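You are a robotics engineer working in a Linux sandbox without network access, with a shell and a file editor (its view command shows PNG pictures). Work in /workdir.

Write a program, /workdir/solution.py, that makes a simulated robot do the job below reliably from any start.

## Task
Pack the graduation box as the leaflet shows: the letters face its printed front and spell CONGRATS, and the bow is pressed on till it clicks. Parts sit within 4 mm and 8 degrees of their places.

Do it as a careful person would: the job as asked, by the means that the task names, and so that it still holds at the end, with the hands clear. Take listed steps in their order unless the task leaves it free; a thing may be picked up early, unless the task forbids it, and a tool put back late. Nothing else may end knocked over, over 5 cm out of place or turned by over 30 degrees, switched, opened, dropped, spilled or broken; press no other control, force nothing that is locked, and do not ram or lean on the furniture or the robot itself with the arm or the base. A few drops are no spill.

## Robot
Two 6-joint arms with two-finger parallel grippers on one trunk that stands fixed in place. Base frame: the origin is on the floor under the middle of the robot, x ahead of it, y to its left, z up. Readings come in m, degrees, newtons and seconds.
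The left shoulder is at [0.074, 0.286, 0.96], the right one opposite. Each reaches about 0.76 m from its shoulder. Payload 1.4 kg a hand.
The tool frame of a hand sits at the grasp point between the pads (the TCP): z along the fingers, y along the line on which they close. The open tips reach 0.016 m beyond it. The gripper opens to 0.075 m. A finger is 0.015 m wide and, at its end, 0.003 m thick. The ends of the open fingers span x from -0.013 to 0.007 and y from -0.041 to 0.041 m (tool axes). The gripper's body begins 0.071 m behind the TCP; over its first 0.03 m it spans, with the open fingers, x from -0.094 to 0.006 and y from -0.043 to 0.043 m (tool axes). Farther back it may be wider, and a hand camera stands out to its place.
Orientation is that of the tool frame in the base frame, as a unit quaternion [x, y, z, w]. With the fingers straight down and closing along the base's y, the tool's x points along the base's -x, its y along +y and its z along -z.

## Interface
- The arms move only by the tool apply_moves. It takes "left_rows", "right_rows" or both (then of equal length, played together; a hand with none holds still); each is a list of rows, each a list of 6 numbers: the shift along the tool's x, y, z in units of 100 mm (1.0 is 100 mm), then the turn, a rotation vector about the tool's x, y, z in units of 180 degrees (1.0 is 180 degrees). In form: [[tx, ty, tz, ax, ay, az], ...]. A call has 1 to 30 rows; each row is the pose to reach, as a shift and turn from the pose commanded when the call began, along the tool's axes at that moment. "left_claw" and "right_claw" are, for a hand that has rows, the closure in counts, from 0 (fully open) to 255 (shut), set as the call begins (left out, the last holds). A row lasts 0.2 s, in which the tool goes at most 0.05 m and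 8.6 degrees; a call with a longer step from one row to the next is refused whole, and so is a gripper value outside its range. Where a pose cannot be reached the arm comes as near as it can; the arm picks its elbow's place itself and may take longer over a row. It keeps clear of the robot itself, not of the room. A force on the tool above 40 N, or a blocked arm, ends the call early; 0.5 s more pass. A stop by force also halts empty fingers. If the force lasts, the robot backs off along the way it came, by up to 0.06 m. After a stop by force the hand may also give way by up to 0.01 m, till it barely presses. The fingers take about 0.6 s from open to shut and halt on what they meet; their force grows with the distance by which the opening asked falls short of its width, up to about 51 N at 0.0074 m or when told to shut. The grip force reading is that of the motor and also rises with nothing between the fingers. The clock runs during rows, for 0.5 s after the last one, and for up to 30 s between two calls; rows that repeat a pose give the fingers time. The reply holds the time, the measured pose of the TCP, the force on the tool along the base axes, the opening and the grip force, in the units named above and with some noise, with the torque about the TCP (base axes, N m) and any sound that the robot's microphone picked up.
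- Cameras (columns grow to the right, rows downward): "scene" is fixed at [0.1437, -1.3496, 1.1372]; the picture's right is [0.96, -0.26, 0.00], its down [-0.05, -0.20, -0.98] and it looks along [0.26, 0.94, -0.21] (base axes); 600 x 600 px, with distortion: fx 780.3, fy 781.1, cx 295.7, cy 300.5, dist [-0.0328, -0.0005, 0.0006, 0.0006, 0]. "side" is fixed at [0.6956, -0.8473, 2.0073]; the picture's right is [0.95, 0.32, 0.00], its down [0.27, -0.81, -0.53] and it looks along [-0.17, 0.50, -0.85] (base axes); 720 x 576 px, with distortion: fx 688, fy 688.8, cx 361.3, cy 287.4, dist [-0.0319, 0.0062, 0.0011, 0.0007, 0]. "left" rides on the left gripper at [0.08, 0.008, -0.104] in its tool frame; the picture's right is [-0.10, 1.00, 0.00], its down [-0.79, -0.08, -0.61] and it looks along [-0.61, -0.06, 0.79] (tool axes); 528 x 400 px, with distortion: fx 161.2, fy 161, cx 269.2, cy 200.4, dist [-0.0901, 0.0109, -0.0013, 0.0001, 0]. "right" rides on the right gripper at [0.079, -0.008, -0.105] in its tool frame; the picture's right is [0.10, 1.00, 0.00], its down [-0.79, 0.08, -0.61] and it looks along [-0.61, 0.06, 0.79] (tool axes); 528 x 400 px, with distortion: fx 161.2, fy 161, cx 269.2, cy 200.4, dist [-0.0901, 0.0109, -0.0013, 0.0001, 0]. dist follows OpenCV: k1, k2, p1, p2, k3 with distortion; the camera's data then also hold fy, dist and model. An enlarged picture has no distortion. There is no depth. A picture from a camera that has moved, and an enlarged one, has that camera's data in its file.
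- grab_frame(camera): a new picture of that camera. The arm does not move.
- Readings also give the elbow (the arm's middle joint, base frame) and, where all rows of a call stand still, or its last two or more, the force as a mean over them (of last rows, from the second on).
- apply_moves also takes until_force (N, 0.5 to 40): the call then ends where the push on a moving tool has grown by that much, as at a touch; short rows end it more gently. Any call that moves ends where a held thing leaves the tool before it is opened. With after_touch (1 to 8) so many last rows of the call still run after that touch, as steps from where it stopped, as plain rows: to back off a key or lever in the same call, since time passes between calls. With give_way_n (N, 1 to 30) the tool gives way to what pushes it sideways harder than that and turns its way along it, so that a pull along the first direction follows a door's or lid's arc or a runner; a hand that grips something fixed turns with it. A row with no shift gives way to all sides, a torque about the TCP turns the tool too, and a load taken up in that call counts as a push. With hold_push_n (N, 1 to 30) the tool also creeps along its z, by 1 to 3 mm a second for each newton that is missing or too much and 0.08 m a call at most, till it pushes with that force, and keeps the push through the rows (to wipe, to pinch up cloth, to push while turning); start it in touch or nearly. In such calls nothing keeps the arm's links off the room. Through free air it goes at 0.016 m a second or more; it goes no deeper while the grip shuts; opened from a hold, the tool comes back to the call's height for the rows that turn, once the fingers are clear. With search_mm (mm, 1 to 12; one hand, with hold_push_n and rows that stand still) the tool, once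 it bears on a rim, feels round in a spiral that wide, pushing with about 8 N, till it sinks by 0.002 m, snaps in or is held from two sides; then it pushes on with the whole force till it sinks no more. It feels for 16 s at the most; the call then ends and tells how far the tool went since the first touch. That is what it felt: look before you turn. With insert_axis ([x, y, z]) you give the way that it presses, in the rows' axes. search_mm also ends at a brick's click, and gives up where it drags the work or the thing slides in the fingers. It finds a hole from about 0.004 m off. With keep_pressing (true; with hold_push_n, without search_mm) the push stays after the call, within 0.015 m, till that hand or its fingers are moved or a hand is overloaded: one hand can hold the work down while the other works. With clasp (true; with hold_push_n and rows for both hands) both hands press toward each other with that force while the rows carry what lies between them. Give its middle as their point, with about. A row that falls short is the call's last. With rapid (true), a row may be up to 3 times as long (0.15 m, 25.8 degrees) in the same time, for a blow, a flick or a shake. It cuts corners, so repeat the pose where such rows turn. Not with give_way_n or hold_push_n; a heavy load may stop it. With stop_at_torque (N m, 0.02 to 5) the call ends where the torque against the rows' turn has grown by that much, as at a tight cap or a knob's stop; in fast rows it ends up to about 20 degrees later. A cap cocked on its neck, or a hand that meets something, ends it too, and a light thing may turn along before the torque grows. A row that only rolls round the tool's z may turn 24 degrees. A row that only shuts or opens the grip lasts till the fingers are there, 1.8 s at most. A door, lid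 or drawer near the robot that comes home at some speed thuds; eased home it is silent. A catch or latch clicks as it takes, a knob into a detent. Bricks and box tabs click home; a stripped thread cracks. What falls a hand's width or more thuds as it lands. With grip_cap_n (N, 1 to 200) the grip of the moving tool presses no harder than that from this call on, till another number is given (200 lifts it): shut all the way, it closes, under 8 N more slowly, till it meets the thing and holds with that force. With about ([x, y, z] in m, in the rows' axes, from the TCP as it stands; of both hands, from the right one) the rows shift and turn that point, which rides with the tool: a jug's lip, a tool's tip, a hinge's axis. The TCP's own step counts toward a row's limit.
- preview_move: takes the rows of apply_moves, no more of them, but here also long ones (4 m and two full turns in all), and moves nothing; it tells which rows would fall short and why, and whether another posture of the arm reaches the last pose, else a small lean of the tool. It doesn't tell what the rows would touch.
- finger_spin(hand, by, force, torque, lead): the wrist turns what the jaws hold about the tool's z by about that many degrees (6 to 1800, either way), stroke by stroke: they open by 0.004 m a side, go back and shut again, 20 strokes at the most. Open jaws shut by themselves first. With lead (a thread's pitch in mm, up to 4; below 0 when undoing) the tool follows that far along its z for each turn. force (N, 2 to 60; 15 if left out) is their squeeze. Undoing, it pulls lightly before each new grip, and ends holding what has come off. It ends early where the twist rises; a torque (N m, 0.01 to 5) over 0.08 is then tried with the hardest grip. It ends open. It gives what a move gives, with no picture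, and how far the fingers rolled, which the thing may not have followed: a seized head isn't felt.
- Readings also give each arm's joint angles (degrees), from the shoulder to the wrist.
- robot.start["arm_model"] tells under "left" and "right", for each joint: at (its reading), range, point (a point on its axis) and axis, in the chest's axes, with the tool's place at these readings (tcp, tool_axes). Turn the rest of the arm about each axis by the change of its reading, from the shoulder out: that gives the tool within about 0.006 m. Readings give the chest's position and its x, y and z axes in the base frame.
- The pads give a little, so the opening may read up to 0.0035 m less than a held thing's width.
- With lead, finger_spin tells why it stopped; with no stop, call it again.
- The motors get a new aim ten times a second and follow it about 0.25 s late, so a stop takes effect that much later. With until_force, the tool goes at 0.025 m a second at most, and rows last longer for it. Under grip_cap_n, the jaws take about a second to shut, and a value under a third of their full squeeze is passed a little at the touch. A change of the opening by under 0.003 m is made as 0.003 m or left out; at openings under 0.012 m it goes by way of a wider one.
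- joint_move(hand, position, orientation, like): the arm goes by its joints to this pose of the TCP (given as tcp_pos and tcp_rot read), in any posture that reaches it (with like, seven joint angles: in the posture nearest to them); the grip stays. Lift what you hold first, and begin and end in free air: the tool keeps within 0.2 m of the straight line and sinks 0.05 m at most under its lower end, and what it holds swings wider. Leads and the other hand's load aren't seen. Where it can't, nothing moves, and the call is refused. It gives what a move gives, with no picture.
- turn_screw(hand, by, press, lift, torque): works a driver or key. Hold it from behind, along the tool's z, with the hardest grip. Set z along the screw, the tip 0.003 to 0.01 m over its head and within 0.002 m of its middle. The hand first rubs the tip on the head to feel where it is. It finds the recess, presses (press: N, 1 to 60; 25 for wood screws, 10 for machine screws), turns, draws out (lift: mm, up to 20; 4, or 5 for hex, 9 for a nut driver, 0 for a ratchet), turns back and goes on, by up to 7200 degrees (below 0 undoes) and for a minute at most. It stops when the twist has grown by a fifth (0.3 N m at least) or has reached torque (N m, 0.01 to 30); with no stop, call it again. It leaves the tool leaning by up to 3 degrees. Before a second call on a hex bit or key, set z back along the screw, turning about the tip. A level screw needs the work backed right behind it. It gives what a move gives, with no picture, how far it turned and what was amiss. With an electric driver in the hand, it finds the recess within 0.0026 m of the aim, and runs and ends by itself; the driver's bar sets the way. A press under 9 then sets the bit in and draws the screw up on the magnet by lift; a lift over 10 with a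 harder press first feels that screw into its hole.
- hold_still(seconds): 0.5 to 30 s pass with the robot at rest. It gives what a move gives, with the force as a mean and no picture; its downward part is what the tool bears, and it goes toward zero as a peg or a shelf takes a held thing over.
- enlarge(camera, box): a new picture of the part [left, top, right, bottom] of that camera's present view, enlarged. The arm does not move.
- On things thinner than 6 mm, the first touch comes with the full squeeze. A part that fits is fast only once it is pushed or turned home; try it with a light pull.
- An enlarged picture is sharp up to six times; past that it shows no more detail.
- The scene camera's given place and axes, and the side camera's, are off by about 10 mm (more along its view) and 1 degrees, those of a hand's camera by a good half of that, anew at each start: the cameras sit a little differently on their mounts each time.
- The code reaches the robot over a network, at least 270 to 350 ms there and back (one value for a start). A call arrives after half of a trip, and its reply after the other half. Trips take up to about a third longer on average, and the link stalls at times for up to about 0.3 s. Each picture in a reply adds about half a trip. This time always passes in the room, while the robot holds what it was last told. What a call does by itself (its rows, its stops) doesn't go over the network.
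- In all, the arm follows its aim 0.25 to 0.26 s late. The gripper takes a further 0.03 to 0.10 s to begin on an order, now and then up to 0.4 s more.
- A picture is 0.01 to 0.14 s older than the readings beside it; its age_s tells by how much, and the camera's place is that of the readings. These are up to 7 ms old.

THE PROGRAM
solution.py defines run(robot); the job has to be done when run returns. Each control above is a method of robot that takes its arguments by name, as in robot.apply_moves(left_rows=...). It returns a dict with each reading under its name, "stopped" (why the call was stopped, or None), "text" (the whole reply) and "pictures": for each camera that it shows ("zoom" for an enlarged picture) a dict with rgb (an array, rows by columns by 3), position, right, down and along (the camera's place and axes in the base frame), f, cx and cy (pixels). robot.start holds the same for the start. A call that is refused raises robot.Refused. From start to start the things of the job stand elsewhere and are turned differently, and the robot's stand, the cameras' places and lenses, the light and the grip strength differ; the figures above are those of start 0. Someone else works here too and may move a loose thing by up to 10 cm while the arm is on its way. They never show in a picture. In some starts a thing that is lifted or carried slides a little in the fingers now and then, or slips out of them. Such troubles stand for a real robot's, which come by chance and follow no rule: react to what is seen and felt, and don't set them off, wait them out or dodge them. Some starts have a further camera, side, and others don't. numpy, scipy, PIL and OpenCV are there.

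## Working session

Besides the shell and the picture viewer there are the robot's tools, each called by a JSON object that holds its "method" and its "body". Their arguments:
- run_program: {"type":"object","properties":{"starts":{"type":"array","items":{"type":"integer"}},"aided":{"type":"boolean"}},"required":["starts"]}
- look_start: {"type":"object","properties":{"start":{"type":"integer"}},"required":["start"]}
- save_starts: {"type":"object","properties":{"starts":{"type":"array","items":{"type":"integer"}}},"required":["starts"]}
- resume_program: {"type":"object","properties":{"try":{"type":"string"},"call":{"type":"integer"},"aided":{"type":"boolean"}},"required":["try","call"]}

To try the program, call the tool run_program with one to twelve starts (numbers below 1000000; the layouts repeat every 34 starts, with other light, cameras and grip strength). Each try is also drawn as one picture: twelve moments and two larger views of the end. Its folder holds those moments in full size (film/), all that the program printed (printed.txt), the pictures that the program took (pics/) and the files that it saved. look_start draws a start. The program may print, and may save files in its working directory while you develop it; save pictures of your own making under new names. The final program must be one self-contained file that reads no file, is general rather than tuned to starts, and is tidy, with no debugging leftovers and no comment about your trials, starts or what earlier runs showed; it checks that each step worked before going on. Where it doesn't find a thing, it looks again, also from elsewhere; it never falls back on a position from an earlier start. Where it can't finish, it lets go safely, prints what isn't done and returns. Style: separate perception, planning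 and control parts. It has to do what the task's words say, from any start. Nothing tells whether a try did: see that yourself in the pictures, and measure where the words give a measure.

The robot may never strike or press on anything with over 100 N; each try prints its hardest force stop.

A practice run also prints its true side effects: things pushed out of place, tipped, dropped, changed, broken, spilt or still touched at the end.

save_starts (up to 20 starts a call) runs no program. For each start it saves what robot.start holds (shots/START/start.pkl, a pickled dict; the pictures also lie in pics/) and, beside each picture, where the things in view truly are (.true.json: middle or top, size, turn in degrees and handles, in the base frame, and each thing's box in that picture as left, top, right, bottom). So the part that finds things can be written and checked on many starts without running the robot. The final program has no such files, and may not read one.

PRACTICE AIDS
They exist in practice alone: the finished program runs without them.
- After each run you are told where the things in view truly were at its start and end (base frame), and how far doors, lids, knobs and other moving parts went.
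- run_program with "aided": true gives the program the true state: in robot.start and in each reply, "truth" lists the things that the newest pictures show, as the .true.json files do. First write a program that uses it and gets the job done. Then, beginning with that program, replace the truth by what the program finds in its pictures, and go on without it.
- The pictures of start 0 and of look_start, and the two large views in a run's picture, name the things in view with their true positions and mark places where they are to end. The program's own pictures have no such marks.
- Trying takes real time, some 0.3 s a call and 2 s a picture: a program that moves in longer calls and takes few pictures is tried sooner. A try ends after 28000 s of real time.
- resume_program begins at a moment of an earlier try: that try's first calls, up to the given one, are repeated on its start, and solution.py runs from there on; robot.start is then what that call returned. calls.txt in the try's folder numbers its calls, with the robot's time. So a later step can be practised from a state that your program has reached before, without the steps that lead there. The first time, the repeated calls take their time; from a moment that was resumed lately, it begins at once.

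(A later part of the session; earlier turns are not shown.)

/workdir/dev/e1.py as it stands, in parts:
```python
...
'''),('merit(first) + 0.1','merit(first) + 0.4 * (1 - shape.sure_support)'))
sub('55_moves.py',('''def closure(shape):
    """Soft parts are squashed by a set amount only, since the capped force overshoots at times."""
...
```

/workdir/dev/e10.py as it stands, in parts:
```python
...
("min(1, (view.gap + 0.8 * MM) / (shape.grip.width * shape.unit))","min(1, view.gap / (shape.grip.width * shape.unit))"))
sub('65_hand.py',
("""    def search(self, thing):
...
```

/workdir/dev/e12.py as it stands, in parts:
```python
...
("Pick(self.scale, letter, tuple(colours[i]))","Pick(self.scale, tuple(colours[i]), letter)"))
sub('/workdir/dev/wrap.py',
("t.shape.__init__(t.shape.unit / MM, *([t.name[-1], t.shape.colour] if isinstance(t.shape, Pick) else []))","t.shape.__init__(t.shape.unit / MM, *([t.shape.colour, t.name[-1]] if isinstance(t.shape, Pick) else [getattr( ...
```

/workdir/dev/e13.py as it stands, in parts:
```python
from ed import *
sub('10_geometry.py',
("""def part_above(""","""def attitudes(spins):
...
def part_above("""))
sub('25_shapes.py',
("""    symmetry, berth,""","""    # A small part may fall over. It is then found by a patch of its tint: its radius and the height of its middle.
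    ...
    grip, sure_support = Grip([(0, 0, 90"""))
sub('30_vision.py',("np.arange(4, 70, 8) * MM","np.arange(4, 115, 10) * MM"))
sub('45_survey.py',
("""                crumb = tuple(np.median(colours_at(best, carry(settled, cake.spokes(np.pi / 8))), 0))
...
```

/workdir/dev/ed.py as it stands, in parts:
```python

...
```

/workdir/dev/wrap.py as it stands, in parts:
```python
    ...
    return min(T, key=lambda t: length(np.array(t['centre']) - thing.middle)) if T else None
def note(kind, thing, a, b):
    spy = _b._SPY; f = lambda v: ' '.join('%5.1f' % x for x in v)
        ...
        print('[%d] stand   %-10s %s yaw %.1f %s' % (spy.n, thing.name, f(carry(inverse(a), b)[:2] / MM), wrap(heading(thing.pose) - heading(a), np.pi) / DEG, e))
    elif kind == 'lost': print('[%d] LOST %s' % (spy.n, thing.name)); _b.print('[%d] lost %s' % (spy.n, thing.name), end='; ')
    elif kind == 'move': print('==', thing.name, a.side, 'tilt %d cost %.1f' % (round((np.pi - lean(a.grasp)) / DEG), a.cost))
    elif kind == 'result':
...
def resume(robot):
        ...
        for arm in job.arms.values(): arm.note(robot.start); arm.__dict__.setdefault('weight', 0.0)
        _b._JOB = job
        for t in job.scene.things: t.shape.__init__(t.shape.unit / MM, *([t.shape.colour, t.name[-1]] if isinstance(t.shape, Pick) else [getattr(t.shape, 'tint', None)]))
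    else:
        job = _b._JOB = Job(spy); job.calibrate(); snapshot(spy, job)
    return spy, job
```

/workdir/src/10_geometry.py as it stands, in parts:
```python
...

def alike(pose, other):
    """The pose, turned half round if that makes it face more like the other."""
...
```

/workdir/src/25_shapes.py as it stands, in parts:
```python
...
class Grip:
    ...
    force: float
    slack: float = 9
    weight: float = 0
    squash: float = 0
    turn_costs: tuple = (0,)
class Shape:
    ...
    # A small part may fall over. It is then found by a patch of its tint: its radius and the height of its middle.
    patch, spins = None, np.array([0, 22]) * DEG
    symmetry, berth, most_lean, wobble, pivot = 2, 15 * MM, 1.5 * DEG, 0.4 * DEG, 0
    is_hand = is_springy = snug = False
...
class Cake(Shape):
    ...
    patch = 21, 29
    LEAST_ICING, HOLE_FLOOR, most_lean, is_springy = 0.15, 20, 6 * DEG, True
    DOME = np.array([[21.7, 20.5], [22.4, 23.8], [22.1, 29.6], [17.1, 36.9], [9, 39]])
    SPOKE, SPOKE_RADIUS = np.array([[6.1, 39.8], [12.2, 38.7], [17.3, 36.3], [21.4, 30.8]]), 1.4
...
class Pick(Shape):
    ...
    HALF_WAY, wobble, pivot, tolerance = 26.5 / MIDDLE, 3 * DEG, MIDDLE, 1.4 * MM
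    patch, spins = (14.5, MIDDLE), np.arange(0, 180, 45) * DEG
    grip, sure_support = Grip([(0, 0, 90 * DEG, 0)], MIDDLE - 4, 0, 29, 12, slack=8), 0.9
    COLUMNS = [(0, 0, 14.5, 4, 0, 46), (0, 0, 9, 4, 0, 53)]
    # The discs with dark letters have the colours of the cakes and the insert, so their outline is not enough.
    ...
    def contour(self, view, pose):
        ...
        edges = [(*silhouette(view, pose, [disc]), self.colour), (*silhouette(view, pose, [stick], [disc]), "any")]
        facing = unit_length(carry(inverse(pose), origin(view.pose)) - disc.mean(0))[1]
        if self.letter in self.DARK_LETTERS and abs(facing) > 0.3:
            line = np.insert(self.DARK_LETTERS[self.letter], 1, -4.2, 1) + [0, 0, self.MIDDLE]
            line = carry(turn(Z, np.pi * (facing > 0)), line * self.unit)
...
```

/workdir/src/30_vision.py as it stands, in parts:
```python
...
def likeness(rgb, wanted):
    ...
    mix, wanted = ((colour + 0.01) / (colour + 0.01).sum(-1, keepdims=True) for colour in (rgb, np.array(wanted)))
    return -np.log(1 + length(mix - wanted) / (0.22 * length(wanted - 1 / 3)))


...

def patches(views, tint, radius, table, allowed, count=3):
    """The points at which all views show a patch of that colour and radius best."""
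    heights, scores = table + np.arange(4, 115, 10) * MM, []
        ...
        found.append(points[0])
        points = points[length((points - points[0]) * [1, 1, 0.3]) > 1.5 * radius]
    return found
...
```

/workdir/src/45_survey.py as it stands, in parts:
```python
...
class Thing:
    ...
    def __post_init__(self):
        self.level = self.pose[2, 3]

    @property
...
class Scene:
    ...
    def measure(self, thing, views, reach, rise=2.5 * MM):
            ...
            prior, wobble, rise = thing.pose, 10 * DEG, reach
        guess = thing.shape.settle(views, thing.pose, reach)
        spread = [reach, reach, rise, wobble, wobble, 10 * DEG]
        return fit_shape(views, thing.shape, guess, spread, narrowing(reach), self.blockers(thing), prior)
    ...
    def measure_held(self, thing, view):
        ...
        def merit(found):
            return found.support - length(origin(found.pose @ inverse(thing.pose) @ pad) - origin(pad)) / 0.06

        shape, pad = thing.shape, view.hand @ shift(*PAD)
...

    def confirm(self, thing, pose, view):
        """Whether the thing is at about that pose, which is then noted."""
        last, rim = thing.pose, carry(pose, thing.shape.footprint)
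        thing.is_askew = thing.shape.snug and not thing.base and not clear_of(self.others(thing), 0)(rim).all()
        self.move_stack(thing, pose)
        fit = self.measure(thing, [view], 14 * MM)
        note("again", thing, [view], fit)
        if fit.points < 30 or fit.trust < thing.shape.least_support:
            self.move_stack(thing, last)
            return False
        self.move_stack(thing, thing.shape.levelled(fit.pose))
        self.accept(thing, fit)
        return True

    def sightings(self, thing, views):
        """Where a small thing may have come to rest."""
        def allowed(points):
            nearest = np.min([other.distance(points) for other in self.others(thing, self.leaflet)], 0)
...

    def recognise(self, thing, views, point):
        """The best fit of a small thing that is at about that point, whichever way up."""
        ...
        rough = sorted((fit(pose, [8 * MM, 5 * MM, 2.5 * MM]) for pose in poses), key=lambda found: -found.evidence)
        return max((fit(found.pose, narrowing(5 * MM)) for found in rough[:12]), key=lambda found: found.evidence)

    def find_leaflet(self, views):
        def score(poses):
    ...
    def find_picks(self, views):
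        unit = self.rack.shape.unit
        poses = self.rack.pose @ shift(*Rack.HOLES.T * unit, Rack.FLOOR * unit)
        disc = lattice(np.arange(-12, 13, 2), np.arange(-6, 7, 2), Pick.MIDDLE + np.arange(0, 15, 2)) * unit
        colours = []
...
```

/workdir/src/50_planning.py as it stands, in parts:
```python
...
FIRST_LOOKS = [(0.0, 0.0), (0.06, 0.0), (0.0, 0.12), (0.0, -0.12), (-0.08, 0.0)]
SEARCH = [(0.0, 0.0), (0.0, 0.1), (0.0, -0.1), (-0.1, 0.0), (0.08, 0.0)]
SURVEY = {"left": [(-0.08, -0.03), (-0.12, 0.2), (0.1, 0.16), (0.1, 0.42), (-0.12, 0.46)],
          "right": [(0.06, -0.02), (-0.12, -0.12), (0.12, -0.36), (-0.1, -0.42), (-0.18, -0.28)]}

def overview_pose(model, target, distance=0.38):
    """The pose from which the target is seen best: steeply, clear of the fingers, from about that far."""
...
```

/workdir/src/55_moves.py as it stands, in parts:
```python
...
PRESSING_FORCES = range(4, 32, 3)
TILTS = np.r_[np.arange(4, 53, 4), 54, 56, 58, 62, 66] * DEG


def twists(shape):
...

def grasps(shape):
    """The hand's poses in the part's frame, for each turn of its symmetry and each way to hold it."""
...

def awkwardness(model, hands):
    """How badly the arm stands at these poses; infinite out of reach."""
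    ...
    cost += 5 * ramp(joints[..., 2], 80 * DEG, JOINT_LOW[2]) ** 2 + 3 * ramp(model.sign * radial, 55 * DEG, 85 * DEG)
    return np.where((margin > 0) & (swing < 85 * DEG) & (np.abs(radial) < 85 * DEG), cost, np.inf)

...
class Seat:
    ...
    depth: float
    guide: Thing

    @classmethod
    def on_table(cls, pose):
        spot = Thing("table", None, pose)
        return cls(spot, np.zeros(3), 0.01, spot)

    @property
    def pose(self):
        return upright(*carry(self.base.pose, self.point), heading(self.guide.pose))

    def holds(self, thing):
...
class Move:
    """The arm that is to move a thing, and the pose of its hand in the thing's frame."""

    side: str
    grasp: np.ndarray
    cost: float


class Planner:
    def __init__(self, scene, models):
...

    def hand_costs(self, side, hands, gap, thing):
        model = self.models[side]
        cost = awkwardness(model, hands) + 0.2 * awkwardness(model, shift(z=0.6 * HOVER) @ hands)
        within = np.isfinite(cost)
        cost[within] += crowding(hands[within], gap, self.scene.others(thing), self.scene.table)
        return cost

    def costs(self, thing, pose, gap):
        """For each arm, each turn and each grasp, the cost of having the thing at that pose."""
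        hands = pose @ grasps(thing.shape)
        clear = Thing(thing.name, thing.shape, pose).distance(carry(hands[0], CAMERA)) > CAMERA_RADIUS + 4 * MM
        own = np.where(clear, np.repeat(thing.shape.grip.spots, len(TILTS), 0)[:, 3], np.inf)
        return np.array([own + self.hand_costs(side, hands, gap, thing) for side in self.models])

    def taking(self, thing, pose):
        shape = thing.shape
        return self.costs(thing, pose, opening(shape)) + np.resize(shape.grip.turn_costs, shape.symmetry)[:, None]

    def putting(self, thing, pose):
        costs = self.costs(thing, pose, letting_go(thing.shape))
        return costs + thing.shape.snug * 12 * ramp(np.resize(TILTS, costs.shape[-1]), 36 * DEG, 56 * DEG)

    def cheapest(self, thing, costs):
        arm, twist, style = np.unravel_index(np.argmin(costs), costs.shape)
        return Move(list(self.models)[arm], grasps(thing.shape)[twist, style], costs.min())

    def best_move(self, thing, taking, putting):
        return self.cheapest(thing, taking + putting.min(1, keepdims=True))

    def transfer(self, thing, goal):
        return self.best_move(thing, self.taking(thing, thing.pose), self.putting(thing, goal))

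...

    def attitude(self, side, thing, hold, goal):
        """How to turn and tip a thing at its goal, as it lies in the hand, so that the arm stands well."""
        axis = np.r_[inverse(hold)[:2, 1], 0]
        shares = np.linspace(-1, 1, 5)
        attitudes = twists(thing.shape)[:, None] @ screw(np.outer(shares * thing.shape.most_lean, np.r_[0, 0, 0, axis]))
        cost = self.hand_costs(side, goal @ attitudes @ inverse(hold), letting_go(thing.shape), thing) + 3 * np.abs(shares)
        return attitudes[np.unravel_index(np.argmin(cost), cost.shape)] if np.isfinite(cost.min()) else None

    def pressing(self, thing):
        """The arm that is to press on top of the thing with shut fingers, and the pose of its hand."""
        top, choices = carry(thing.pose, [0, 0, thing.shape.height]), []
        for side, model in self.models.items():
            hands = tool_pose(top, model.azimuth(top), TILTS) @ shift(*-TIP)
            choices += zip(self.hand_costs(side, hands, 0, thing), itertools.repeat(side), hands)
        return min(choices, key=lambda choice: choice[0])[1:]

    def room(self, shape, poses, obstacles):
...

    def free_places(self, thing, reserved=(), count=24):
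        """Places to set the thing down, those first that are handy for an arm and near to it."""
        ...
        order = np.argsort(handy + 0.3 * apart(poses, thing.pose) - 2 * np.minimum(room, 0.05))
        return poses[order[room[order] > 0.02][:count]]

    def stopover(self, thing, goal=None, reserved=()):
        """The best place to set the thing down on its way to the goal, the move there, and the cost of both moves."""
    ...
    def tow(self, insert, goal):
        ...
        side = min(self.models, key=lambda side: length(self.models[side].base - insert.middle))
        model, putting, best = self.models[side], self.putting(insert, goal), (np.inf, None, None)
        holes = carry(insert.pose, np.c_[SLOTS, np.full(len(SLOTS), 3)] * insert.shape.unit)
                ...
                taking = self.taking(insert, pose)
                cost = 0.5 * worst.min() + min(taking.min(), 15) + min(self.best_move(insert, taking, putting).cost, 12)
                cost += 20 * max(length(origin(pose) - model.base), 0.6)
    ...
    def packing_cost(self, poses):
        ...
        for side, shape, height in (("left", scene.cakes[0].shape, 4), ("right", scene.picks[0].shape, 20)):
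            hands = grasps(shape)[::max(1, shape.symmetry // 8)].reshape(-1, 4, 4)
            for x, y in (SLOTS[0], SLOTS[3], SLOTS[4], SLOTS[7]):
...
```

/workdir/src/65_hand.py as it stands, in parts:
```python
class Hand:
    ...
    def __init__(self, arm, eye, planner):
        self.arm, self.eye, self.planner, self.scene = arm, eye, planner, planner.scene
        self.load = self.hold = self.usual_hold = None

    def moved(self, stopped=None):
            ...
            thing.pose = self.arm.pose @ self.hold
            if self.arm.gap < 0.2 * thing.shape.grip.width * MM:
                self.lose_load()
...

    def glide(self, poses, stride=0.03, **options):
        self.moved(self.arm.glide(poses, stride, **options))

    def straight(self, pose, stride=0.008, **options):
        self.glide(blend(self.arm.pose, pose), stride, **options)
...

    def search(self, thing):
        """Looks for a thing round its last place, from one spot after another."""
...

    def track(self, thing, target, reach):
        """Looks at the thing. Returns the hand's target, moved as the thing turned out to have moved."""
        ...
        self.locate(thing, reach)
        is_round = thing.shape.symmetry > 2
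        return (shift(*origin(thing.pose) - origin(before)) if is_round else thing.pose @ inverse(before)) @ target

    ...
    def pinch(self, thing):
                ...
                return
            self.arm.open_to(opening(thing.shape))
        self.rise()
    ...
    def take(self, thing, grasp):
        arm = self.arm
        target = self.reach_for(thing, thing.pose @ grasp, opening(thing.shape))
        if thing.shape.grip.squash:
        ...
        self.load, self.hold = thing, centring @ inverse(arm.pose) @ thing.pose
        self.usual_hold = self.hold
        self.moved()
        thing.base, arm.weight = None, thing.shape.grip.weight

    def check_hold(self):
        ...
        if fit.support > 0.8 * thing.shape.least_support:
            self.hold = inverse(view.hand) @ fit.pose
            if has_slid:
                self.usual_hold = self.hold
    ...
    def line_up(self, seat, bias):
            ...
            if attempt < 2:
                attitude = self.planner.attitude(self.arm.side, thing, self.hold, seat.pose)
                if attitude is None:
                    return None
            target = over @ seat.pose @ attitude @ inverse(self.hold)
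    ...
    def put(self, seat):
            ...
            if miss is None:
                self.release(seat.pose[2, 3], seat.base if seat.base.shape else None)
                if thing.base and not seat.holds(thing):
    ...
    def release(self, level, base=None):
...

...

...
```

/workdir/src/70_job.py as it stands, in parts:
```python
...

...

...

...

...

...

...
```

View /workdir/dev/g.png

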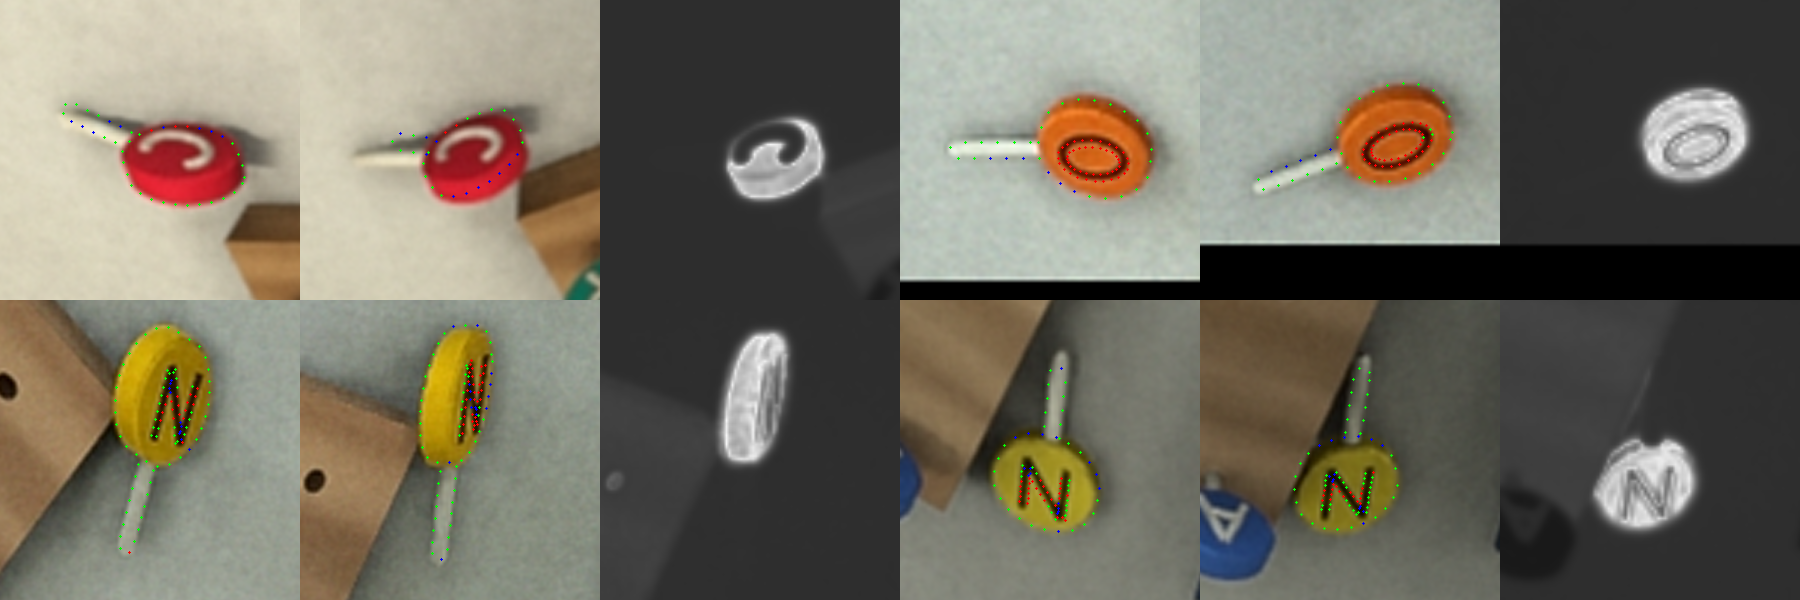

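```bash
cd /workdir/dev && cat > e14.py <<'E'
from ed import *
sub('10_geometry.py',
("""def alike(pose, other):""","""def has_fallen(pose):
    return lean(pose) > 40 * DEG


def alike(pose, other):"""))
sub('25_shapes.py',
("""        if self.letter in self.DARK_LETTERS and abs(facing) > 0.3:
""","""        stroke = self.STROKE * self.unit * view.focal / length(ray)
        if self.letter in self.DARK_LETTERS and abs(facing) > 0.3 and stroke > 4.5:
"""),
("""        facing = unit_length(carry(inverse(pose), origin(view.pose)) - disc.mean(0))[1]
""","""        ray = carry(inverse(pose), origin(view.pose)) - disc.mean(0)
        facing = unit_length(ray)[1]
"""),
("""    patch, spins = None, np.array([0, 22]) * DEG
""","""    patch, spins, jaw_axes = None, np.array([0, 22]) * DEG, circle(1, 0)
"""),
("""    grip, sure_support = Grip([(0, 0, 90 * DEG, 0)], MIDDLE - 4, 0, 29, 12, slack=8), 0.9
""","""    jaw_axes = np.array([(x, 0, z) for x, z, _ in circle(1, 0) if abs(z) < 0.9] + [(0, 1, 0), (0, -1, 0)])
    grip, sure_support = Grip([(0, 0, 90 * DEG, 0)], MIDDLE, 0, 29, 12, slack=8, deeper=4), 0.9
"""),
("""    slack: float = 9
""","""    slack: float = 9
    deeper: float = 0
"""))
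sub('30_vision.py',
("""    return -np.log(1 + length(mix - wanted) / (0.22 * length(wanted - 1 / 3)))
""","""    purer = unit_length(wanted - 1 / 3)
    miss = mix - wanted - 0.5 * np.maximum((mix - wanted) @ purer, 0)[..., None] * purer
    return -np.log(1 + length(miss) / (0.22 * length(wanted - 1 / 3)))
"""))
sub('45_survey.py',
("""        self.level = self.pose[2, 3]
""","""        self.level, self.trail = self.pose[2, 3], []
"""),
("""        guess = thing.shape.settle(views, thing.pose, reach)
""","""        guess = thing.pose if has_fallen(thing.pose) else thing.shape.settle(views, thing.pose, reach)
"""),
("""            return found.support - length(origin(found.pose @ inverse(thing.pose) @ pad) - origin(pad)) / 0.06
""","""            slip = length(origin(found.pose @ inverse(thing.pose) @ pad) - origin(pad))
            return found.evidence / max(found.points, first.points, 1) - slip / 0.06
"""))
cut('45_survey.py','    def confirm(','    def sightings(','''    def confirm(self, thing, pose, view):
        """Whether the thing is at about that pose, which is then noted."""
        last, rim = thing.pose, carry(pose, thing.shape.footprint)
        leans = thing.shape.snug and not thing.base and not clear_of(self.others(thing), 0)(rim).all()
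        thing.is_askew, thing.level = leans or lean(pose) > 0, pose[2, 3]
        self.move_stack(thing, pose)
        fit = self.measure(thing, [view], 5 * MM if thing.shape.patch else 14 * MM)
        note("again", thing, [view], fit)
        if fit.points < 30 or fit.trust < thing.shape.least_support:
            self.move_stack(thing, last)
            return False
        if not thing.shape.patch:
            self.move_stack(thing, thing.shape.levelled(fit.pose))
            self.accept(thing, fit)
        return True

''')
cut('45_survey.py','        return max((fit(found.pose, narrowing(5','    def find_leaflet(','''        return max((fit(found.pose, np.geomspace(5, 2, 5) * MM) for found in rough[:12]), key=lambda found: found.evidence)

    def at_rest(self, thing, pose):
        """A small thing's pose, put right by what it stands or lies on."""
        shape = thing.shape
        if isinstance(shape, Pick):
            feet = np.r_[origin(self.rack_holes()), [carry(cake.pose, [0, 0, Cake.HOLE_FLOOR * shape.unit]) for cake in self.cakes]]
            standing = upright(*origin(shape.levelled(pose)), np.arctan2(-pose[0, 1], pose[1, 1]))
            foot = min(feet, key=lambda foot: length(foot - origin(standing)))
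            if length((foot - origin(standing)) * [1, 1, 1.5]) < 12 * MM:
                return shift(z=foot[2] - standing[2, 3]) @ standing
        elif lean(pose) < 10 * DEG:
            pose = shape.levelled(pose)
        height = carry(pose, shape.corners)[:, 2].min() - self.table
        return shift(z=-height) @ pose if height < 6 * MM and self.box.beside(origin(pose)) > 0 else pose

    def small_guesses(self, thing, views):
        fits = sorted((self.recognise(thing, views, point) for point in self.sightings(thing, views)), key=lambda fit: -fit.support)
        note("seen", thing, views, fits)
        return [self.at_rest(thing, fit.pose) for fit in fits if fit.support > 0.58 and fit.points > 40]

    def rack_holes(self):
        return self.rack.pose @ shift(*Rack.HOLES.T * self.rack.shape.unit, Rack.FLOOR * self.rack.shape.unit)

''')
sub('45_survey.py',
("""        unit = self.rack.shape.unit
        poses = self.rack.pose @ shift(*Rack.HOLES.T * unit, Rack.FLOOR * unit)
""","""        poses, unit = self.rack_holes(), self.rack.shape.unit
"""))
sub('50_planning.py',
("""SEARCH = [(0.0, 0.0), (0.0, 0.1), (0.0, -0.1), (-0.1, 0.0), (0.08, 0.0)]
""","""SEARCH = np.array([(0.0, 0.1), (0.0, -0.1), (-0.1, 0.0), (0.09, 0.0)])
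"""),
("""def overview_pose(""","""def search_spots(thing):
    \"\"\"Where to look for a lost thing: where it should be, along the way that it was carried, and round both ends.\"\"\"
    way, spots = [point[:2] for point in [origin(thing.pose)] + thing.trail], []
    for spot in way + [end + offset for end in way[:2] for offset in SEARCH]:
        if all(length(spot - other) > 0.08 for other in spots):
            spots.append(spot)
    return spots


def overview_pose("""))
cut('55_moves.py','def grasps(shape):','def awkwardness(','''def opening(thing):
    grip = thing.shape.grip
    return min(FULL_GAP, grip.width * thing.shape.unit + grip.slack * MM * (1.3 if has_fallen(thing.pose) else 2))


def letting_go(thing):
    grip = thing.shape.grip
    return min(FULL_GAP, grip.width * thing.shape.unit + 2 * (grip.slack - 3) * MM)


def upright_grasps(shape):
    grip = shape.grip
    x, y, azimuth, cost = np.repeat(grip.spots, len(TILTS), 0).T
    hands = tool_pose(np.c_[x, y, 0 * x] * shape.unit, azimuth, np.resize(TILTS, len(x))) @ shift(*-PAD)
    hands[:, 2, 3] += np.maximum((grip.height - grip.deeper) * shape.unit, grip.floor * shape.unit - carry(hands, TIP)[:, 2])
    return hands, cost


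def lying_grasps(shape, pose):
    """Grasps at every tilt round each line along which the jaws can shut, with the fingertips not below the part."""
    axes = shape.jaw_axes @ pose[:3, :3].T
    x, y, z = np.repeat(axes[np.abs(axes[:, 2]) < 0.65], len(ALL_TILTS), 0).T
    hands = upright(*carry(pose, [0, 0, shape.grip.height * shape.unit]), np.arctan2(-x, y)) @ turn(X, np.arcsin(z))
    hands = hands @ turn(Y, np.pi - np.resize(ALL_TILTS, len(x))) @ shift(*-PAD)
    tips = carry(hands, lattice(FINGER[0, 1:3], np.array([-0.5, 0.5]) * shape.grip.width * shape.unit, FINGER[0, :1]))
    hands[:, 2, 3] += np.maximum(carry(pose, shape.corners)[:, 2].min() - tips[..., 2].min(1), 0)
    return inverse(pose) @ hands, (z / 0.25) ** 2


def grasps(shape, pose):
    """How a part can be taken from that pose: the hand in its frame, for each of its turns and each style, and their costs."""
    hands, cost = lying_grasps(shape, pose) if has_fallen(pose) else upright_grasps(shape)
    clear = Thing("part", shape, np.eye(4)).distance(carry(hands, CAMERA)) > CAMERA_RADIUS + 4 * MM
    return twists(shape)[:, None] @ hands[clear], cost[clear]


''')
sub('55_moves.py',
("""58, 62, 66] * DEG
""","""58, 62, 66] * DEG
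ALL_TILTS = np.arange(-40, 57, 4) * DEG
"""),
("(swing < 85 * DEG)","(swing < 100 * DEG)"),
("""    guide: Thing

    @classmethod
    def on_table(cls, pose):
        spot = Thing("table", None, pose)
        return cls(spot, np.zeros(3), 0.01, spot)
""","""    guide: Thing
    attitude: np.ndarray

    @classmethod
    def on_table(cls, pose, attitude):
        spot = Thing("table", None, pose)
        return cls(spot, np.zeros(3), 0.01, spot, attitude)
"""),
("heading(self.guide.pose))\n","heading(self.guide.pose)) @ self.attitude\n"),
("letting_go(thing.shape), thing) + 3","letting_go(thing), thing) + 3"),
("self.putting(insert, goal), (np.inf","self.putting(insert, goal, insert.pose), (np.inf"),
("hands = grasps(shape)[::max","hands = grasps(shape, np.eye(4))[0][::max"))
cut('55_moves.py','    def hand_costs(','    def drag(','''    def hand_costs(self, side, hands, gap, thing):
        model, cost = self.models[side], np.full(hands.shape[:-2], np.inf)
        within = (hands[..., 2, 2] < -0.3) & (np.abs(hands[..., 2, 1]) < 0.66)
        cost[within] = awkwardness(model, hands[within]) + 0.2 * awkwardness(model, shift(z=0.6 * HOVER) @ hands[within])
        within = np.isfinite(cost)
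        cost[within] += crowding(hands[within], gap, self.scene.others(thing), self.scene.table)
        return cost

    def costs(self, thing, hands, gap):
        return np.array([self.hand_costs(side, hands, gap, thing) for side in self.models])

    def taking(self, thing, pose):
        """For each arm, each turn and each style of grasp, the cost of taking the thing from that pose."""
        shape, (hands, cost) = thing.shape, grasps(thing.shape, pose)
        hands = hands[:1] if has_fallen(pose) else hands
        return cost + self.costs(thing, pose @ hands, opening(thing)) + np.resize(shape.grip.turn_costs, (len(hands), 1))

    def putting(self, thing, goal, source):
        """For each arm and each style of grasp at the source, the cost of putting the thing at the goal."""
        hands, cost = grasps(thing.shape, source)
        cost = cost + thing.shape.snug * 12 * ramp(np.pi - lean(hands), 36 * DEG, 56 * DEG)
        return np.min(cost + self.costs(thing, goal @ hands, letting_go(thing)), 1, keepdims=True)

    def cheapest(self, thing, costs):
        arm, twist, style = np.unravel_index(np.argmin(costs), costs.shape)
        return Move(list(self.models)[arm], grasps(thing.shape, thing.pose)[0][twist, style], costs.min())

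    def transfer(self, thing, seat):
        return replace(self.cheapest(thing, self.taking(thing, thing.pose) + self.putting(thing, seat.pose, thing.pose)), seat=seat)

''')
cut('55_moves.py','    def stopover(','    def tow(','''    def table_seats(self, thing, tilt=0.0, reserved=()):
        """Seats on the table for the thing, tipped by that much."""
        if not tilt:
            return [Seat.on_table(place, np.eye(4)) for place in self.free_places(thing, reserved)[:24]]
        attitude = turn(X, tilt) @ shift(z=-thing.shape.height / 2)
        attitude = shift(z=-carry(attitude, thing.shape.corners)[:, 2].min()) @ attitude
        return [Seat.on_table(place, turn(Z, yaw) @ attitude)
                for place in self.free_places(thing, reserved)[:48:6] for yaw in np.arange(0, 360, 30) * DEG]

    def stands(self, thing):
        """Seats in which the thing can wait upright. A round thing rights itself when it is set down tipped."""
        if not isinstance(thing.shape, Pick):
            return self.table_seats(thing, 25 * DEG * has_fallen(thing.pose))
        unit, taken = thing.shape.unit, [pick.base for pick in self.scene.picks]
        return [Seat(cake, np.array([0, 0, Cake.HOLE_FLOOR * unit]), Cake.HOLE_DEPTH * unit, self.scene.box, turn(Z, yaw))
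                for cake in self.scene.cakes if cake not in taken for yaw in np.arange(0, 180, 30) * DEG]

    def stopover(self, thing, seats, goals=()):
        """The move to the best of the seats on the way to any of the goals; its cost is that of both moves."""
        def left_in(seat):
            return seat.pose if has_fallen(seat.pose) else thing.shape.levelled(seat.pose)

        taking, best = self.taking(thing, thing.pose), Move(None, None, np.inf)
        if not seats or not np.isfinite(taking).any():
            return best
        onward = np.min([self.putting(thing, goal.pose, left_in(seats[0])) for goal in goals], 0) if goals else 0
        for seat in seats:
            cost = np.min(self.taking(thing, left_in(seat)) + onward)
            if cost + taking.min() < best.cost:
                move = self.cheapest(thing, cost + taking + self.putting(thing, seat.pose, thing.pose))
                best = replace(move, seat=seat) if move.cost < best.cost else best
        return best

    def next_move(self, thing, seat):
        """The move straight to the seat or, where that is awkward, one to a place from which it is easier."""
        fallen, move = has_fallen(thing.pose), self.transfer(thing, seat)
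        if fallen and not isinstance(thing.shape, Pick):
            move.cost = np.inf
        if move.cost > 10:
            other = self.stopover(thing, self.stands(thing), [seat])
            move = other if other.cost + 2 < move.cost else move
        if fallen and move.cost > 10:
            other = self.stopover(thing, self.table_seats(thing, 90 * DEG), self.stands(thing))
            move = other if other.cost + 7 < move.cost else move
        return move

''')
sub('55_moves.py',
("""    cost: float

""","""    cost: float
    seat: Seat = None

"""),
("the pose of its hand in the thing's frame.\"\"\"\n\n    side","the pose of its hand in the thing's frame, and where it goes.\"\"\"\n\n    side"),
("to move a thing, and the pose","to move a thing, the pose"),
("def free_places(self, thing, reserved=(), count=24):","def free_places(self, thing, reserved):"),
("poses[order[room[order] > 0.02][:count]]","poses[order[room[order] > 0.02]]"),
("min(self.best_move(insert, taking, putting).cost, 12)","min(np.min(taking + putting), 12)"))
sub('25_shapes.py',("    LEAST_ICING, HOLE_FLOOR, most_lean, is_springy = 0.15, 20, 6 * DEG, True\n","    most_lean, is_springy = 6 * DEG, True\n    LEAST_ICING, HOLE_FLOOR, HOLE_DEPTH = 0.15, 20, 20\n"))
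sub('65_hand.py',
("self.load = self.hold = self.usual_hold = None","self.load = self.hold = self.usual_hold = self.least_gap = None"),
("if self.arm.gap < 0.2 * thing.shape.grip.width * MM:","if self.arm.gap < self.least_gap:"),
("""    def glide(self, poses, stride=0.03, **options):
""","""    def glide(self, poses, stride=0.03, **options):
        if self.load:
            self.load.trail += list(origin(poses @ self.hold))
"""),
("is_round = thing.shape.symmetry > 2\n","is_round = thing.shape.symmetry > 2 and not thing.is_askew\n"),
("self.arm.open_to(opening(thing.shape))","self.arm.open_to(opening(thing))"),
("thing.pose @ grasp, opening(thing.shape))","thing.pose @ grasp, opening(thing))"),
("""        self.usual_hold = self.hold
        self.moved()
""","""        self.usual_hold, thing.trail = self.hold, []
        self.least_gap = max(0.3 * arm.gap, min(0.2 * thing.shape.grip.width, 2) * MM)
        self.moved()
"""),
("""            self.hold = inverse(view.hand) @ fit.pose
""","""            self.hold, thing.trail = inverse(view.hand) @ fit.pose, []
"""),
("letting_go(thing.shape)","letting_go(thing)"),
("""        self.load, thing.level, thing.base, thing.is_askew = None, level, base, False
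        thing.pose = upright(*origin(thing.pose)[:2], level, heading(thing.pose))
""","""        self.load, thing.level, thing.base, thing.is_askew = None, level, base, has_fallen(thing.pose)
        if not thing.is_askew:
            thing.pose = upright(*origin(thing.pose)[:2], level, heading(thing.pose))
"""),
("self.release(seat.pose[2, 3], seat.base if","self.release(carry(seat.base.pose, seat.point)[2], seat.base if"))
cut('65_hand.py','    def search(','    def track(','''    def guesses(self, thing, spot):
        if thing.shape.patch:
            return self.scene.small_guesses(thing, self.look_round(spot))
        self.look_over(spot, 0.32)
        return self.scene.guesses(thing, self.eye.look_at(spot + circle(0.12 + thing.shape.radius, 0)))

    def search(self, thing):
        """Looks for a lost thing from one spot after another."""
        for spot in search_spots(thing):
            for pose in self.guesses(thing, np.r_[spot, self.scene.table]):
                if self.scene.confirm(thing, pose, self.look_at(replace(thing, pose=pose), margin=0.025)):
                    return
        raise Trouble(f"the {thing.name} was not found again")

''')
cut('70_job.py','    def mend(','    def draw_box(','''    def mend(self, trouble):
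        if isinstance(trouble, Stopped):
            self.hands[self.active].recover()
            return
        thing, free = trouble.thing, [side for side, hand in self.hands.items() if not hand.load]
        note("lost", thing, None, None)
        hand = self.hand(min(free, key=lambda side: length(self.arms[side].model.base - thing.middle)))
        landmark, before = self.scene.landmark(thing), thing.pose
        hand.search(landmark)
        if landmark is not thing and thing.shape.patch and apart(thing.pose, before) < 8 * MM:
            thing.base = None
            hand.search(thing)

    def transfer(self, thing, move):
        if not np.isfinite(move.cost):
            raise Trouble(f"the {thing.name} is out of reach")
        hand = self.hand(move.side)
        note("move", thing, move, None)
        hand.take(thing, move.grasp)
        hand.rise()
        self.unload(hand, move.seat)

    def unload(self, hand, seat):
        """Puts the hand's load into the seat or, failing that, anywhere from where it can be taken anew."""
        if not hand.put(seat) and not any(hand.put(other) for other in self.planner.refuges(hand.arm.side, hand.load, hand.hold)):
            raise Trouble(f"the {hand.load.name} could not be put down")

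    def bring(self, thing, seat):
        """One move towards having the thing in its seat. Returns whether it is there."""
        for side, hand in self.hands.items():
            if hand.load:
                self.unload(self.hand(side), seat)
        if seat.holds(thing):
            return True
        move = self.planner.next_move(thing, seat)
        if thing is self.scene.insert and move.cost > 16:
            side, path, end = self.planner.tow(thing, seat.pose)
            self.hand(side).tow(thing, path, end)
        else:
            self.transfer(thing, move)
        note("result", thing, seat, None)
        return seat.holds(thing)

''')
sub('70_job.py',
("depth * unit, self.scene.box)","depth * unit, self.scene.box, np.eye(4))"),
("""            place, move, _ = self.planner.stopover(thing, None, self.planner.swept(box, goal))
            if not move:
                raise Trouble(f"the {thing.name} is in the way")
            self.transfer(thing, move, Seat.on_table(place))
""","""            seats = self.planner.table_seats(thing, reserved=self.planner.swept(box, goal))
            self.transfer(thing, self.planner.stopover(thing, seats))
"""),
("self.planner.transfer(cake, seat.pose)","self.planner.transfer(cake, seat)"),
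("Cake.HOLE_FLOOR, 20)","Cake.HOLE_FLOOR, Cake.HOLE_DEPTH)"))
cut('55_moves.py','    def attitude(','    def pressing(','''    def attitude(self, side, thing, hold, goal):
        """How to turn and tip a thing at its goal, as it lies in the hand, so that the arm stands well, and the cost of that."""
        axis = np.r_[inverse(hold)[:2, 1], 0]
        shares = np.linspace(-1, 1, 5)
        turns = twists(thing.shape)[:, None] @ screw(np.outer(shares * thing.shape.most_lean, np.r_[0, 0, 0, axis]))
        cost = self.hand_costs(side, goal @ turns @ inverse(hold), letting_go(thing), thing) + 3 * np.abs(shares)
        return turns[np.unravel_index(np.argmin(cost), cost.shape)], cost.min()

    def refuges(self, side, thing, hold):
        """Seats that a thing can be put into as it lies in the hand: the handiest two of each kind."""
        kinds = [self.stands(thing)] + [self.table_seats(thing, 90 * DEG) for _ in range(bool(thing.shape.patch))]
        for seats in kinds:
            costs = [self.attitude(side, thing, hold, seat.pose)[1] for seat in seats]
            yield from (seats[index] for index in np.argsort(costs)[:2] if np.isfinite(costs[index]))

''')
sub('65_hand.py',
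("""                attitude = self.planner.attitude(self.arm.side, thing, self.hold, seat.pose)
                if attitude is None:
""","""                attitude, cost = self.planner.attitude(self.arm.side, thing, self.hold, seat.pose)
                if not np.isfinite(cost):
"""))
sub('/workdir/dev/wrap.py',
("    elif kind == 'lost':","    elif kind == 'seen': print('[%d] seen    %s' % (spy.n, thing.name), ['%.2f/%d/%d' % (x.support, x.points, lean(x.pose) / DEG) for x in b], (lambda t: t and t['tilt'])(_truth(spy, thing)))\n    elif kind == 'lost':"),
("'tilt %d cost %.1f' % (round((np.pi - lean(a.grasp)) / DEG), a.cost))","'tilt %d cost %.1f' % (round((np.pi - lean(a.grasp)) / DEG), a.cost), describe(thing, a))"),
("        _b._JOB = job\n","        _b._JOB = job\n        for t in job.scene.things: t.__dict__.setdefault('trail', [])\n        for t in job.seats.values(): t.__dict__.setdefault('attitude', np.eye(4))\n"),
("def note(kind","""def describe(thing, mv):
    if not mv.seat or not (thing.is_askew or not mv.seat.base.shape): return ''
    h = thing.pose @ mv.grasp
    return 'lean %d hand %d -> %s lean %d' % (lean(thing.pose) / DEG, np.arctan2(-h[2, 0], -h[2, 2]) / DEG, mv.seat.base.name, lean(mv.seat.pose) / DEG)
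def note(kind"""))
E
python3 e14.py; cat > t96.py <<'E'
from drops import *
from multiprocessing import Pool
import drops, off
off.note=lambda k,t,v,f: setattr(off,'LAST',f)
def go(st):
  out=[]; res={}
  for name,job,t,views,d in samples([st]):
    sc=job.scene; P=sc.small_guesses(t,views); T=d['truth']; s='%s %s %s'%(name,t.name[:6],'/'.join('%d'%(100*x.support) for x in off.LAST))
    if P:
        res[name]=P[0]; e=(carry(P[0],[0,0,t.shape.height/2])-T['centre'])/MM if T else np.zeros(3); s+=' t%d/%s e%d,%d'%(lean(P[0])/DEG,T and T['tilt'],length(e[:2]),e[2])
    out.append(s)
  return ' | '.join(out),res
r=Pool(2).map(go,(0,12,14,42)); print(*[x[0] for x in r],sep='\n'); dump({k:v for x in r for k,v in x[1].items()},'/workdir/dev/fallen.pkl')
E
python3 t96.py
```

```text
0.0 red ve 92/55/53 t0/0 e1,1 | 0.1 red ve 86/73/63 t76/73 e0,-1 | 0.2 chocol 94/58/50 t0/0 e0,1 | 0.3 lemon  91/91/50 t0/0 e1,1 | 0.4 chocol 82/79/52 t86/0 e43,4 | 0.5 bow 85/46/39 t0/None e0,0 | 0.6 pick C 71/70/69 t67/71 e3,3 | 0.7 pick O 100/100/100 | 0.8 pick N 82/79/66 t0/6 e3,2 | 0.9 pick G 78/78/77 t0/8 e3,2 | 0.10 pick R 100/100/54 t91/90 e2,3 | 0.11 pick A 90/80/54 t0/7 e0,2 | 0.12 pick T 90/90/89 t0/None e0,0 | 0.13 pick S 98/98/41 t98/None e0,0
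12.0 lemon  92/92/66 t0/0 e1,0 | 12.1 chocol 93/90/54 t0/0 e2,0 | 12.2 lemon  91/52/38 t0/0 e2,0 | 12.3 red ve 86/13/0 t0/0 e1,0 | 12.4 lemon  86/49/41 t83/0 e76,2 | 12.5 bow 85/42/36 | 12.6 pick C 62/53/42 t0/4 e1,0 | 12.7 pick O 98/98/94 t93/90 e3,2 | 12.8 pick N 97/97/65 t94/93 e1,0 | 12.9 pick G 92/56/36 t75/90 e3,-3 | 12.10 pick R 75/64/51 t0/8 e1,0 | 12.11 pick A 95/81/80 t0/6 e3,0 | 12.12 pick T 88/85/60 t91/None e0,0 | 12.13 pick S 84/74/56 t129/None e0,0
14.0 lemon  90/85/34 t0/0 e1,-1 | 14.1 chocol 92/59/53 t0/0 e1,-1 | 14.2 red ve 89/57/38 t84/83 e1,-1 | 14.3 lemon  93/88/66 t0/0 e0,-1 | 14.4 red ve 92/54/51 t0/0 e1,-1 | 14.5 bow 96/53/42 t0/None e0,0 | 14.6 pick C 85/83/55 t0/9 e2,-2 | 14.7 pick O 87/87/86 t0/8 e1,-2 | 14.8 pick N 89/85/42 t98/90 e2,4 | 14.9 pick G 71/63/58 t173/128 e10,3 | 14.10 pick R 91/90/88 t92/90 e2,0 | 14.11 pick A 96/79/77 t0/2 e2,-2 | 14.12 pick T 80/79/56 t99/None e0,0 | 14.13 pick S 84/82/48 t88/None e0,0
42.0 red ve 87/85/52 t0/180 e192,0 | 42.1 lemon  58/52/46 t124/72 e66,31 | 42.2 lemon  87/83/35 t0/0 e5,0 | 42.3 chocol 92/84/53 t0/0 e3,0 | 42.4 lemon  89/46/38 t0/0 e3,0 | 42.5 pick C 100/94/58 t90/90 e3,0 | 42.6 pick O 100/97/97 | 42.7 pick N 89/89/45 t96/90 e8,3 | 42.8 pick G 97/83/34 t88/90 e4,-1 | 42.9 pick R 91/91/47 t90/90 e5,0 | 42.10 pick A 98/98/51 t63/61 e5,-1 | 42.11 pick T 100/88/80 t111/None e0,0 | 42.12 pick S 93/83/0 t0/None e0,0Traceback (most recent call last):
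  File "/workdir/dev/e14.py", line 258, in <module>
    sub('65_hand.py',
    ~~~^^^^^^^^^^^^^^
    ("self.load = self.hold = self.usual_hold = None","self.load = self.hold = self.usual_hold = self.least_gap = None"),
    ^^^^^^^^^^^^^^^^^^^^^^^^^^^^^^^^^^^^^^^^^^^^^^^^^^^^^^^^^^^^^^^^^^^^^^^^^^^^^^^^^^^^^^^^^^^^^^^^^^^^^^^^^^^^^^^^^^^^^
    ...<24 lines>...
    """),
    ^^^^^
    ("self.release(seat.pose[2, 3], seat.base if","self.release(carry(seat.base.pose, seat.point)[2], seat.base if"))
    ^^^^^^^^^^^^^^^^^^^^^^^^^^^^^^^^^^^^^^^^^^^^^^^^^^^^^^^^^^^^^^^^^^^^^^^^^^^^^^^^^^^^^^^^^^^^^^^^^^^^^^^^^^^^^^^^^
  File "/workdir/dev/ed.py", line 6, in sub
    assert s.count(a)==1, (p,a,s.count(a))
           ^^^^^^^^^^^^^
AssertionError: ('/workdir/src/65_hand.py', '        self.usual_hold = self.hold\n        self.moved()\n', 2)
```

```bash
cd /workdir/dev && python3 - <<'E'
s=open('e14.py').read(); s='from ed import *\n'+s[s.index("sub('65_hand.py',\n(\"self.load = self.hold"):]
s=s.replace('''("""        self.usual_hold = self.hold
        self.moved()
""","""        self.usual_hold, thing.trail''','''("""thing.pose
        self.usual_hold = self.hold
        self.moved()
""","""thing.pose
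        self.usual_hold, thing.trail''')
exec(s)
from ed import *
cut('45_survey.py','    def sightings(','    def recognise(','''    def may_rest(self, thing, points):
        """Whether a small thing may have come to rest at these points."""
        nearest = np.min([other.distance(points) for other in self.others(thing)], 0)
        rests = (nearest > 0) & (np.minimum(nearest, points[..., 2] - self.table) < thing.shape.height)
        lookalikes = [other for other in self.others(thing) if other.shape.symmetry == thing.shape.symmetry > 2]
        return rests & (depth_in(self.outline, points[..., :2]) > 0) & clear_of(lookalikes + [self.leaflet], 0.012)(points)

''')
cut('45_survey.py','    def small_guesses(','    def rack_holes(','''    def small_guesses(self, thing, views):
        """Where and how a lost small thing may lie."""
        radius, height = np.array(thing.shape.patch) * thing.shape.unit
        points = patches(views, thing.shape.tint, radius, self.table, lambda points: self.may_rest(thing, points))
        fits = sorted((self.recognise(thing, views, point) for point in points), key=lambda fit: -fit.evidence)
        note("seen", thing, views, fits)
        return [self.at_rest(thing, fit.pose) for fit in fits if fit.support > thing.shape.finding_support and fit.points > 40
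                and self.may_rest(thing, carry(fit.pose, [0, 0, height]) + [0, 0, 5 * MM])]

''')
sub('25_shapes.py',("    patch, spins, jaw_axes = None, np.array([0, 22]) * DEG, circle(1, 0)","    patch, finding_support, spins, jaw_axes = None, 0.7, np.array([0, 22]) * DEG, circle(1, 0)"),
("    patch, spins = (14.5, MIDDLE), np","    patch, finding_support, spins = (14.5, MIDDLE), 0.6, np"))
sub('30_vision.py',("allowed, count=3):\n    \"\"\"The points at","allowed, count=4):\n    \"\"\"The points at"),("[1, 1, 0.3]) > 1.5 * radius","[1, 1, 0.2]) > 2 * radius"))
E
cat > t97.py <<'E'
from drops import *
F=undump('fallen.pkl')
for name,job,t,views,d in samples():
    if name not in F or lean(F[name])<0.1: continue
    sc=job.scene; t.pose=F[name]; t.is_askew=True; box=sc.box
    if isinstance(t.shape,Pick):
        if box.beside(t.middle)<0: continue
        for c,(x,y) in zip(sc.cakes,SLOTS): c.pose=job.seat(box,x,y,Box.FLOOR,13).pose
        for p,h in zip(sc.picks,sc.rack_holes()):
            if p is not t and abs(p.pose[2,3]-h[2,3])>0.008: p.pose=shift(3)
        seat=job.seat(sc.cakes[LETTERS.index(t.name[-1])],0,0,20,20)
    else: seat=job.seat(box,*SLOTS[3],Box.FLOOR,13)
    t0=time.time(); s=name+' '+t.name[:6]
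    for i in range(3):
        mv=job.planner.next_move(t,seat); s+=' || %s %.1f %s'%(mv.side,mv.cost,describe(t,mv) if np.isfinite(mv.cost) else 'take %.1f'%job.planner.taking(t,t.pose).min())
        if not np.isfinite(mv.cost) or not has_fallen(mv.seat.pose): break
        t.pose=mv.seat.pose; b=job.arms[mv.side].model; s+=' r%.2f y%d'%(length((t.middle-b.base)[:2]),wrap(np.arctan2(t.pose[1,2],t.pose[0,2])-b.azimuth(t.middle))/DEG)
    print(s,'%.0fs'%(time.time()-t0))
E
python3 t97.py
```

```text
0.1 red ve || left 6.0 lean 76 hand 4 -> table lean 25 13s
0.4 chocol || left 5.4 lean 86 hand -11 -> table lean 25 8s
0.6 pick C || left inf take 1.0 3s
0.10 pick R || left 8.5 lean 91 hand -24 -> lemon cake lean 0 0s
0.13 pick S || left 10.9 lean 98 hand 32 -> table lean 90 r0.52 y113 || right 5.4 lean 90 hand -24 -> lemon cake lean 0 6s
12.4 lemon  || left 7.4 lean 83 hand 24 -> table lean 25 10s
12.7 pick O || right 8.4 lean 93 hand -27 -> chocolate cake lean 0 0s
12.8 pick N || right 16.8 lean 94 hand 44 -> table lean 90 r0.38 y-122 || right 8.9 lean 90 hand -27 -> red velvet cake lean 0 4s
12.12 pick T || right 8.4 lean 91 hand -24 -> lemon cake lean 0 0s
14.2 red ve || right 5.2 lean 84 hand 40 -> table lean 25 7s
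14.8 pick N || right 7.3 lean 98 hand 20 -> table lean 90 r0.34 y64 || right 6.9 lean 90 hand -35 -> lemon cake lean 0 5s
14.9 pick G || left inf take 1.5 4s
14.10 pick R || right 5.9 lean 92 hand 8 -> table lean 90 r0.37 y-36 || right 6.2 lean 90 hand -24 -> red velvet cake lean 0 4s
14.13 pick S || right 15.0 lean 88 hand -8 -> lemon cake lean 0 6s
42.1 lemon  || right 5.9 lean 124 hand 4 -> table lean 90 r0.54 y-20 || left 4.9 lean 90 hand -11 -> table lean 25 19s
42.5 pick C || right 7.0 lean 90 hand 36 -> lemon cake lean 0 1s
42.7 pick N || right 8.0 lean 96 hand 4 -> table lean 90 r0.37 y-49 || right 5.8 lean 90 hand -24 -> red velvet cake lean 0 3s
42.9 pick R || right 7.7 lean 90 hand 0 -> table lean 90 r0.37 y-49 || right 6.2 lean 90 hand -24 -> red velvet cake lean 0 3s
```

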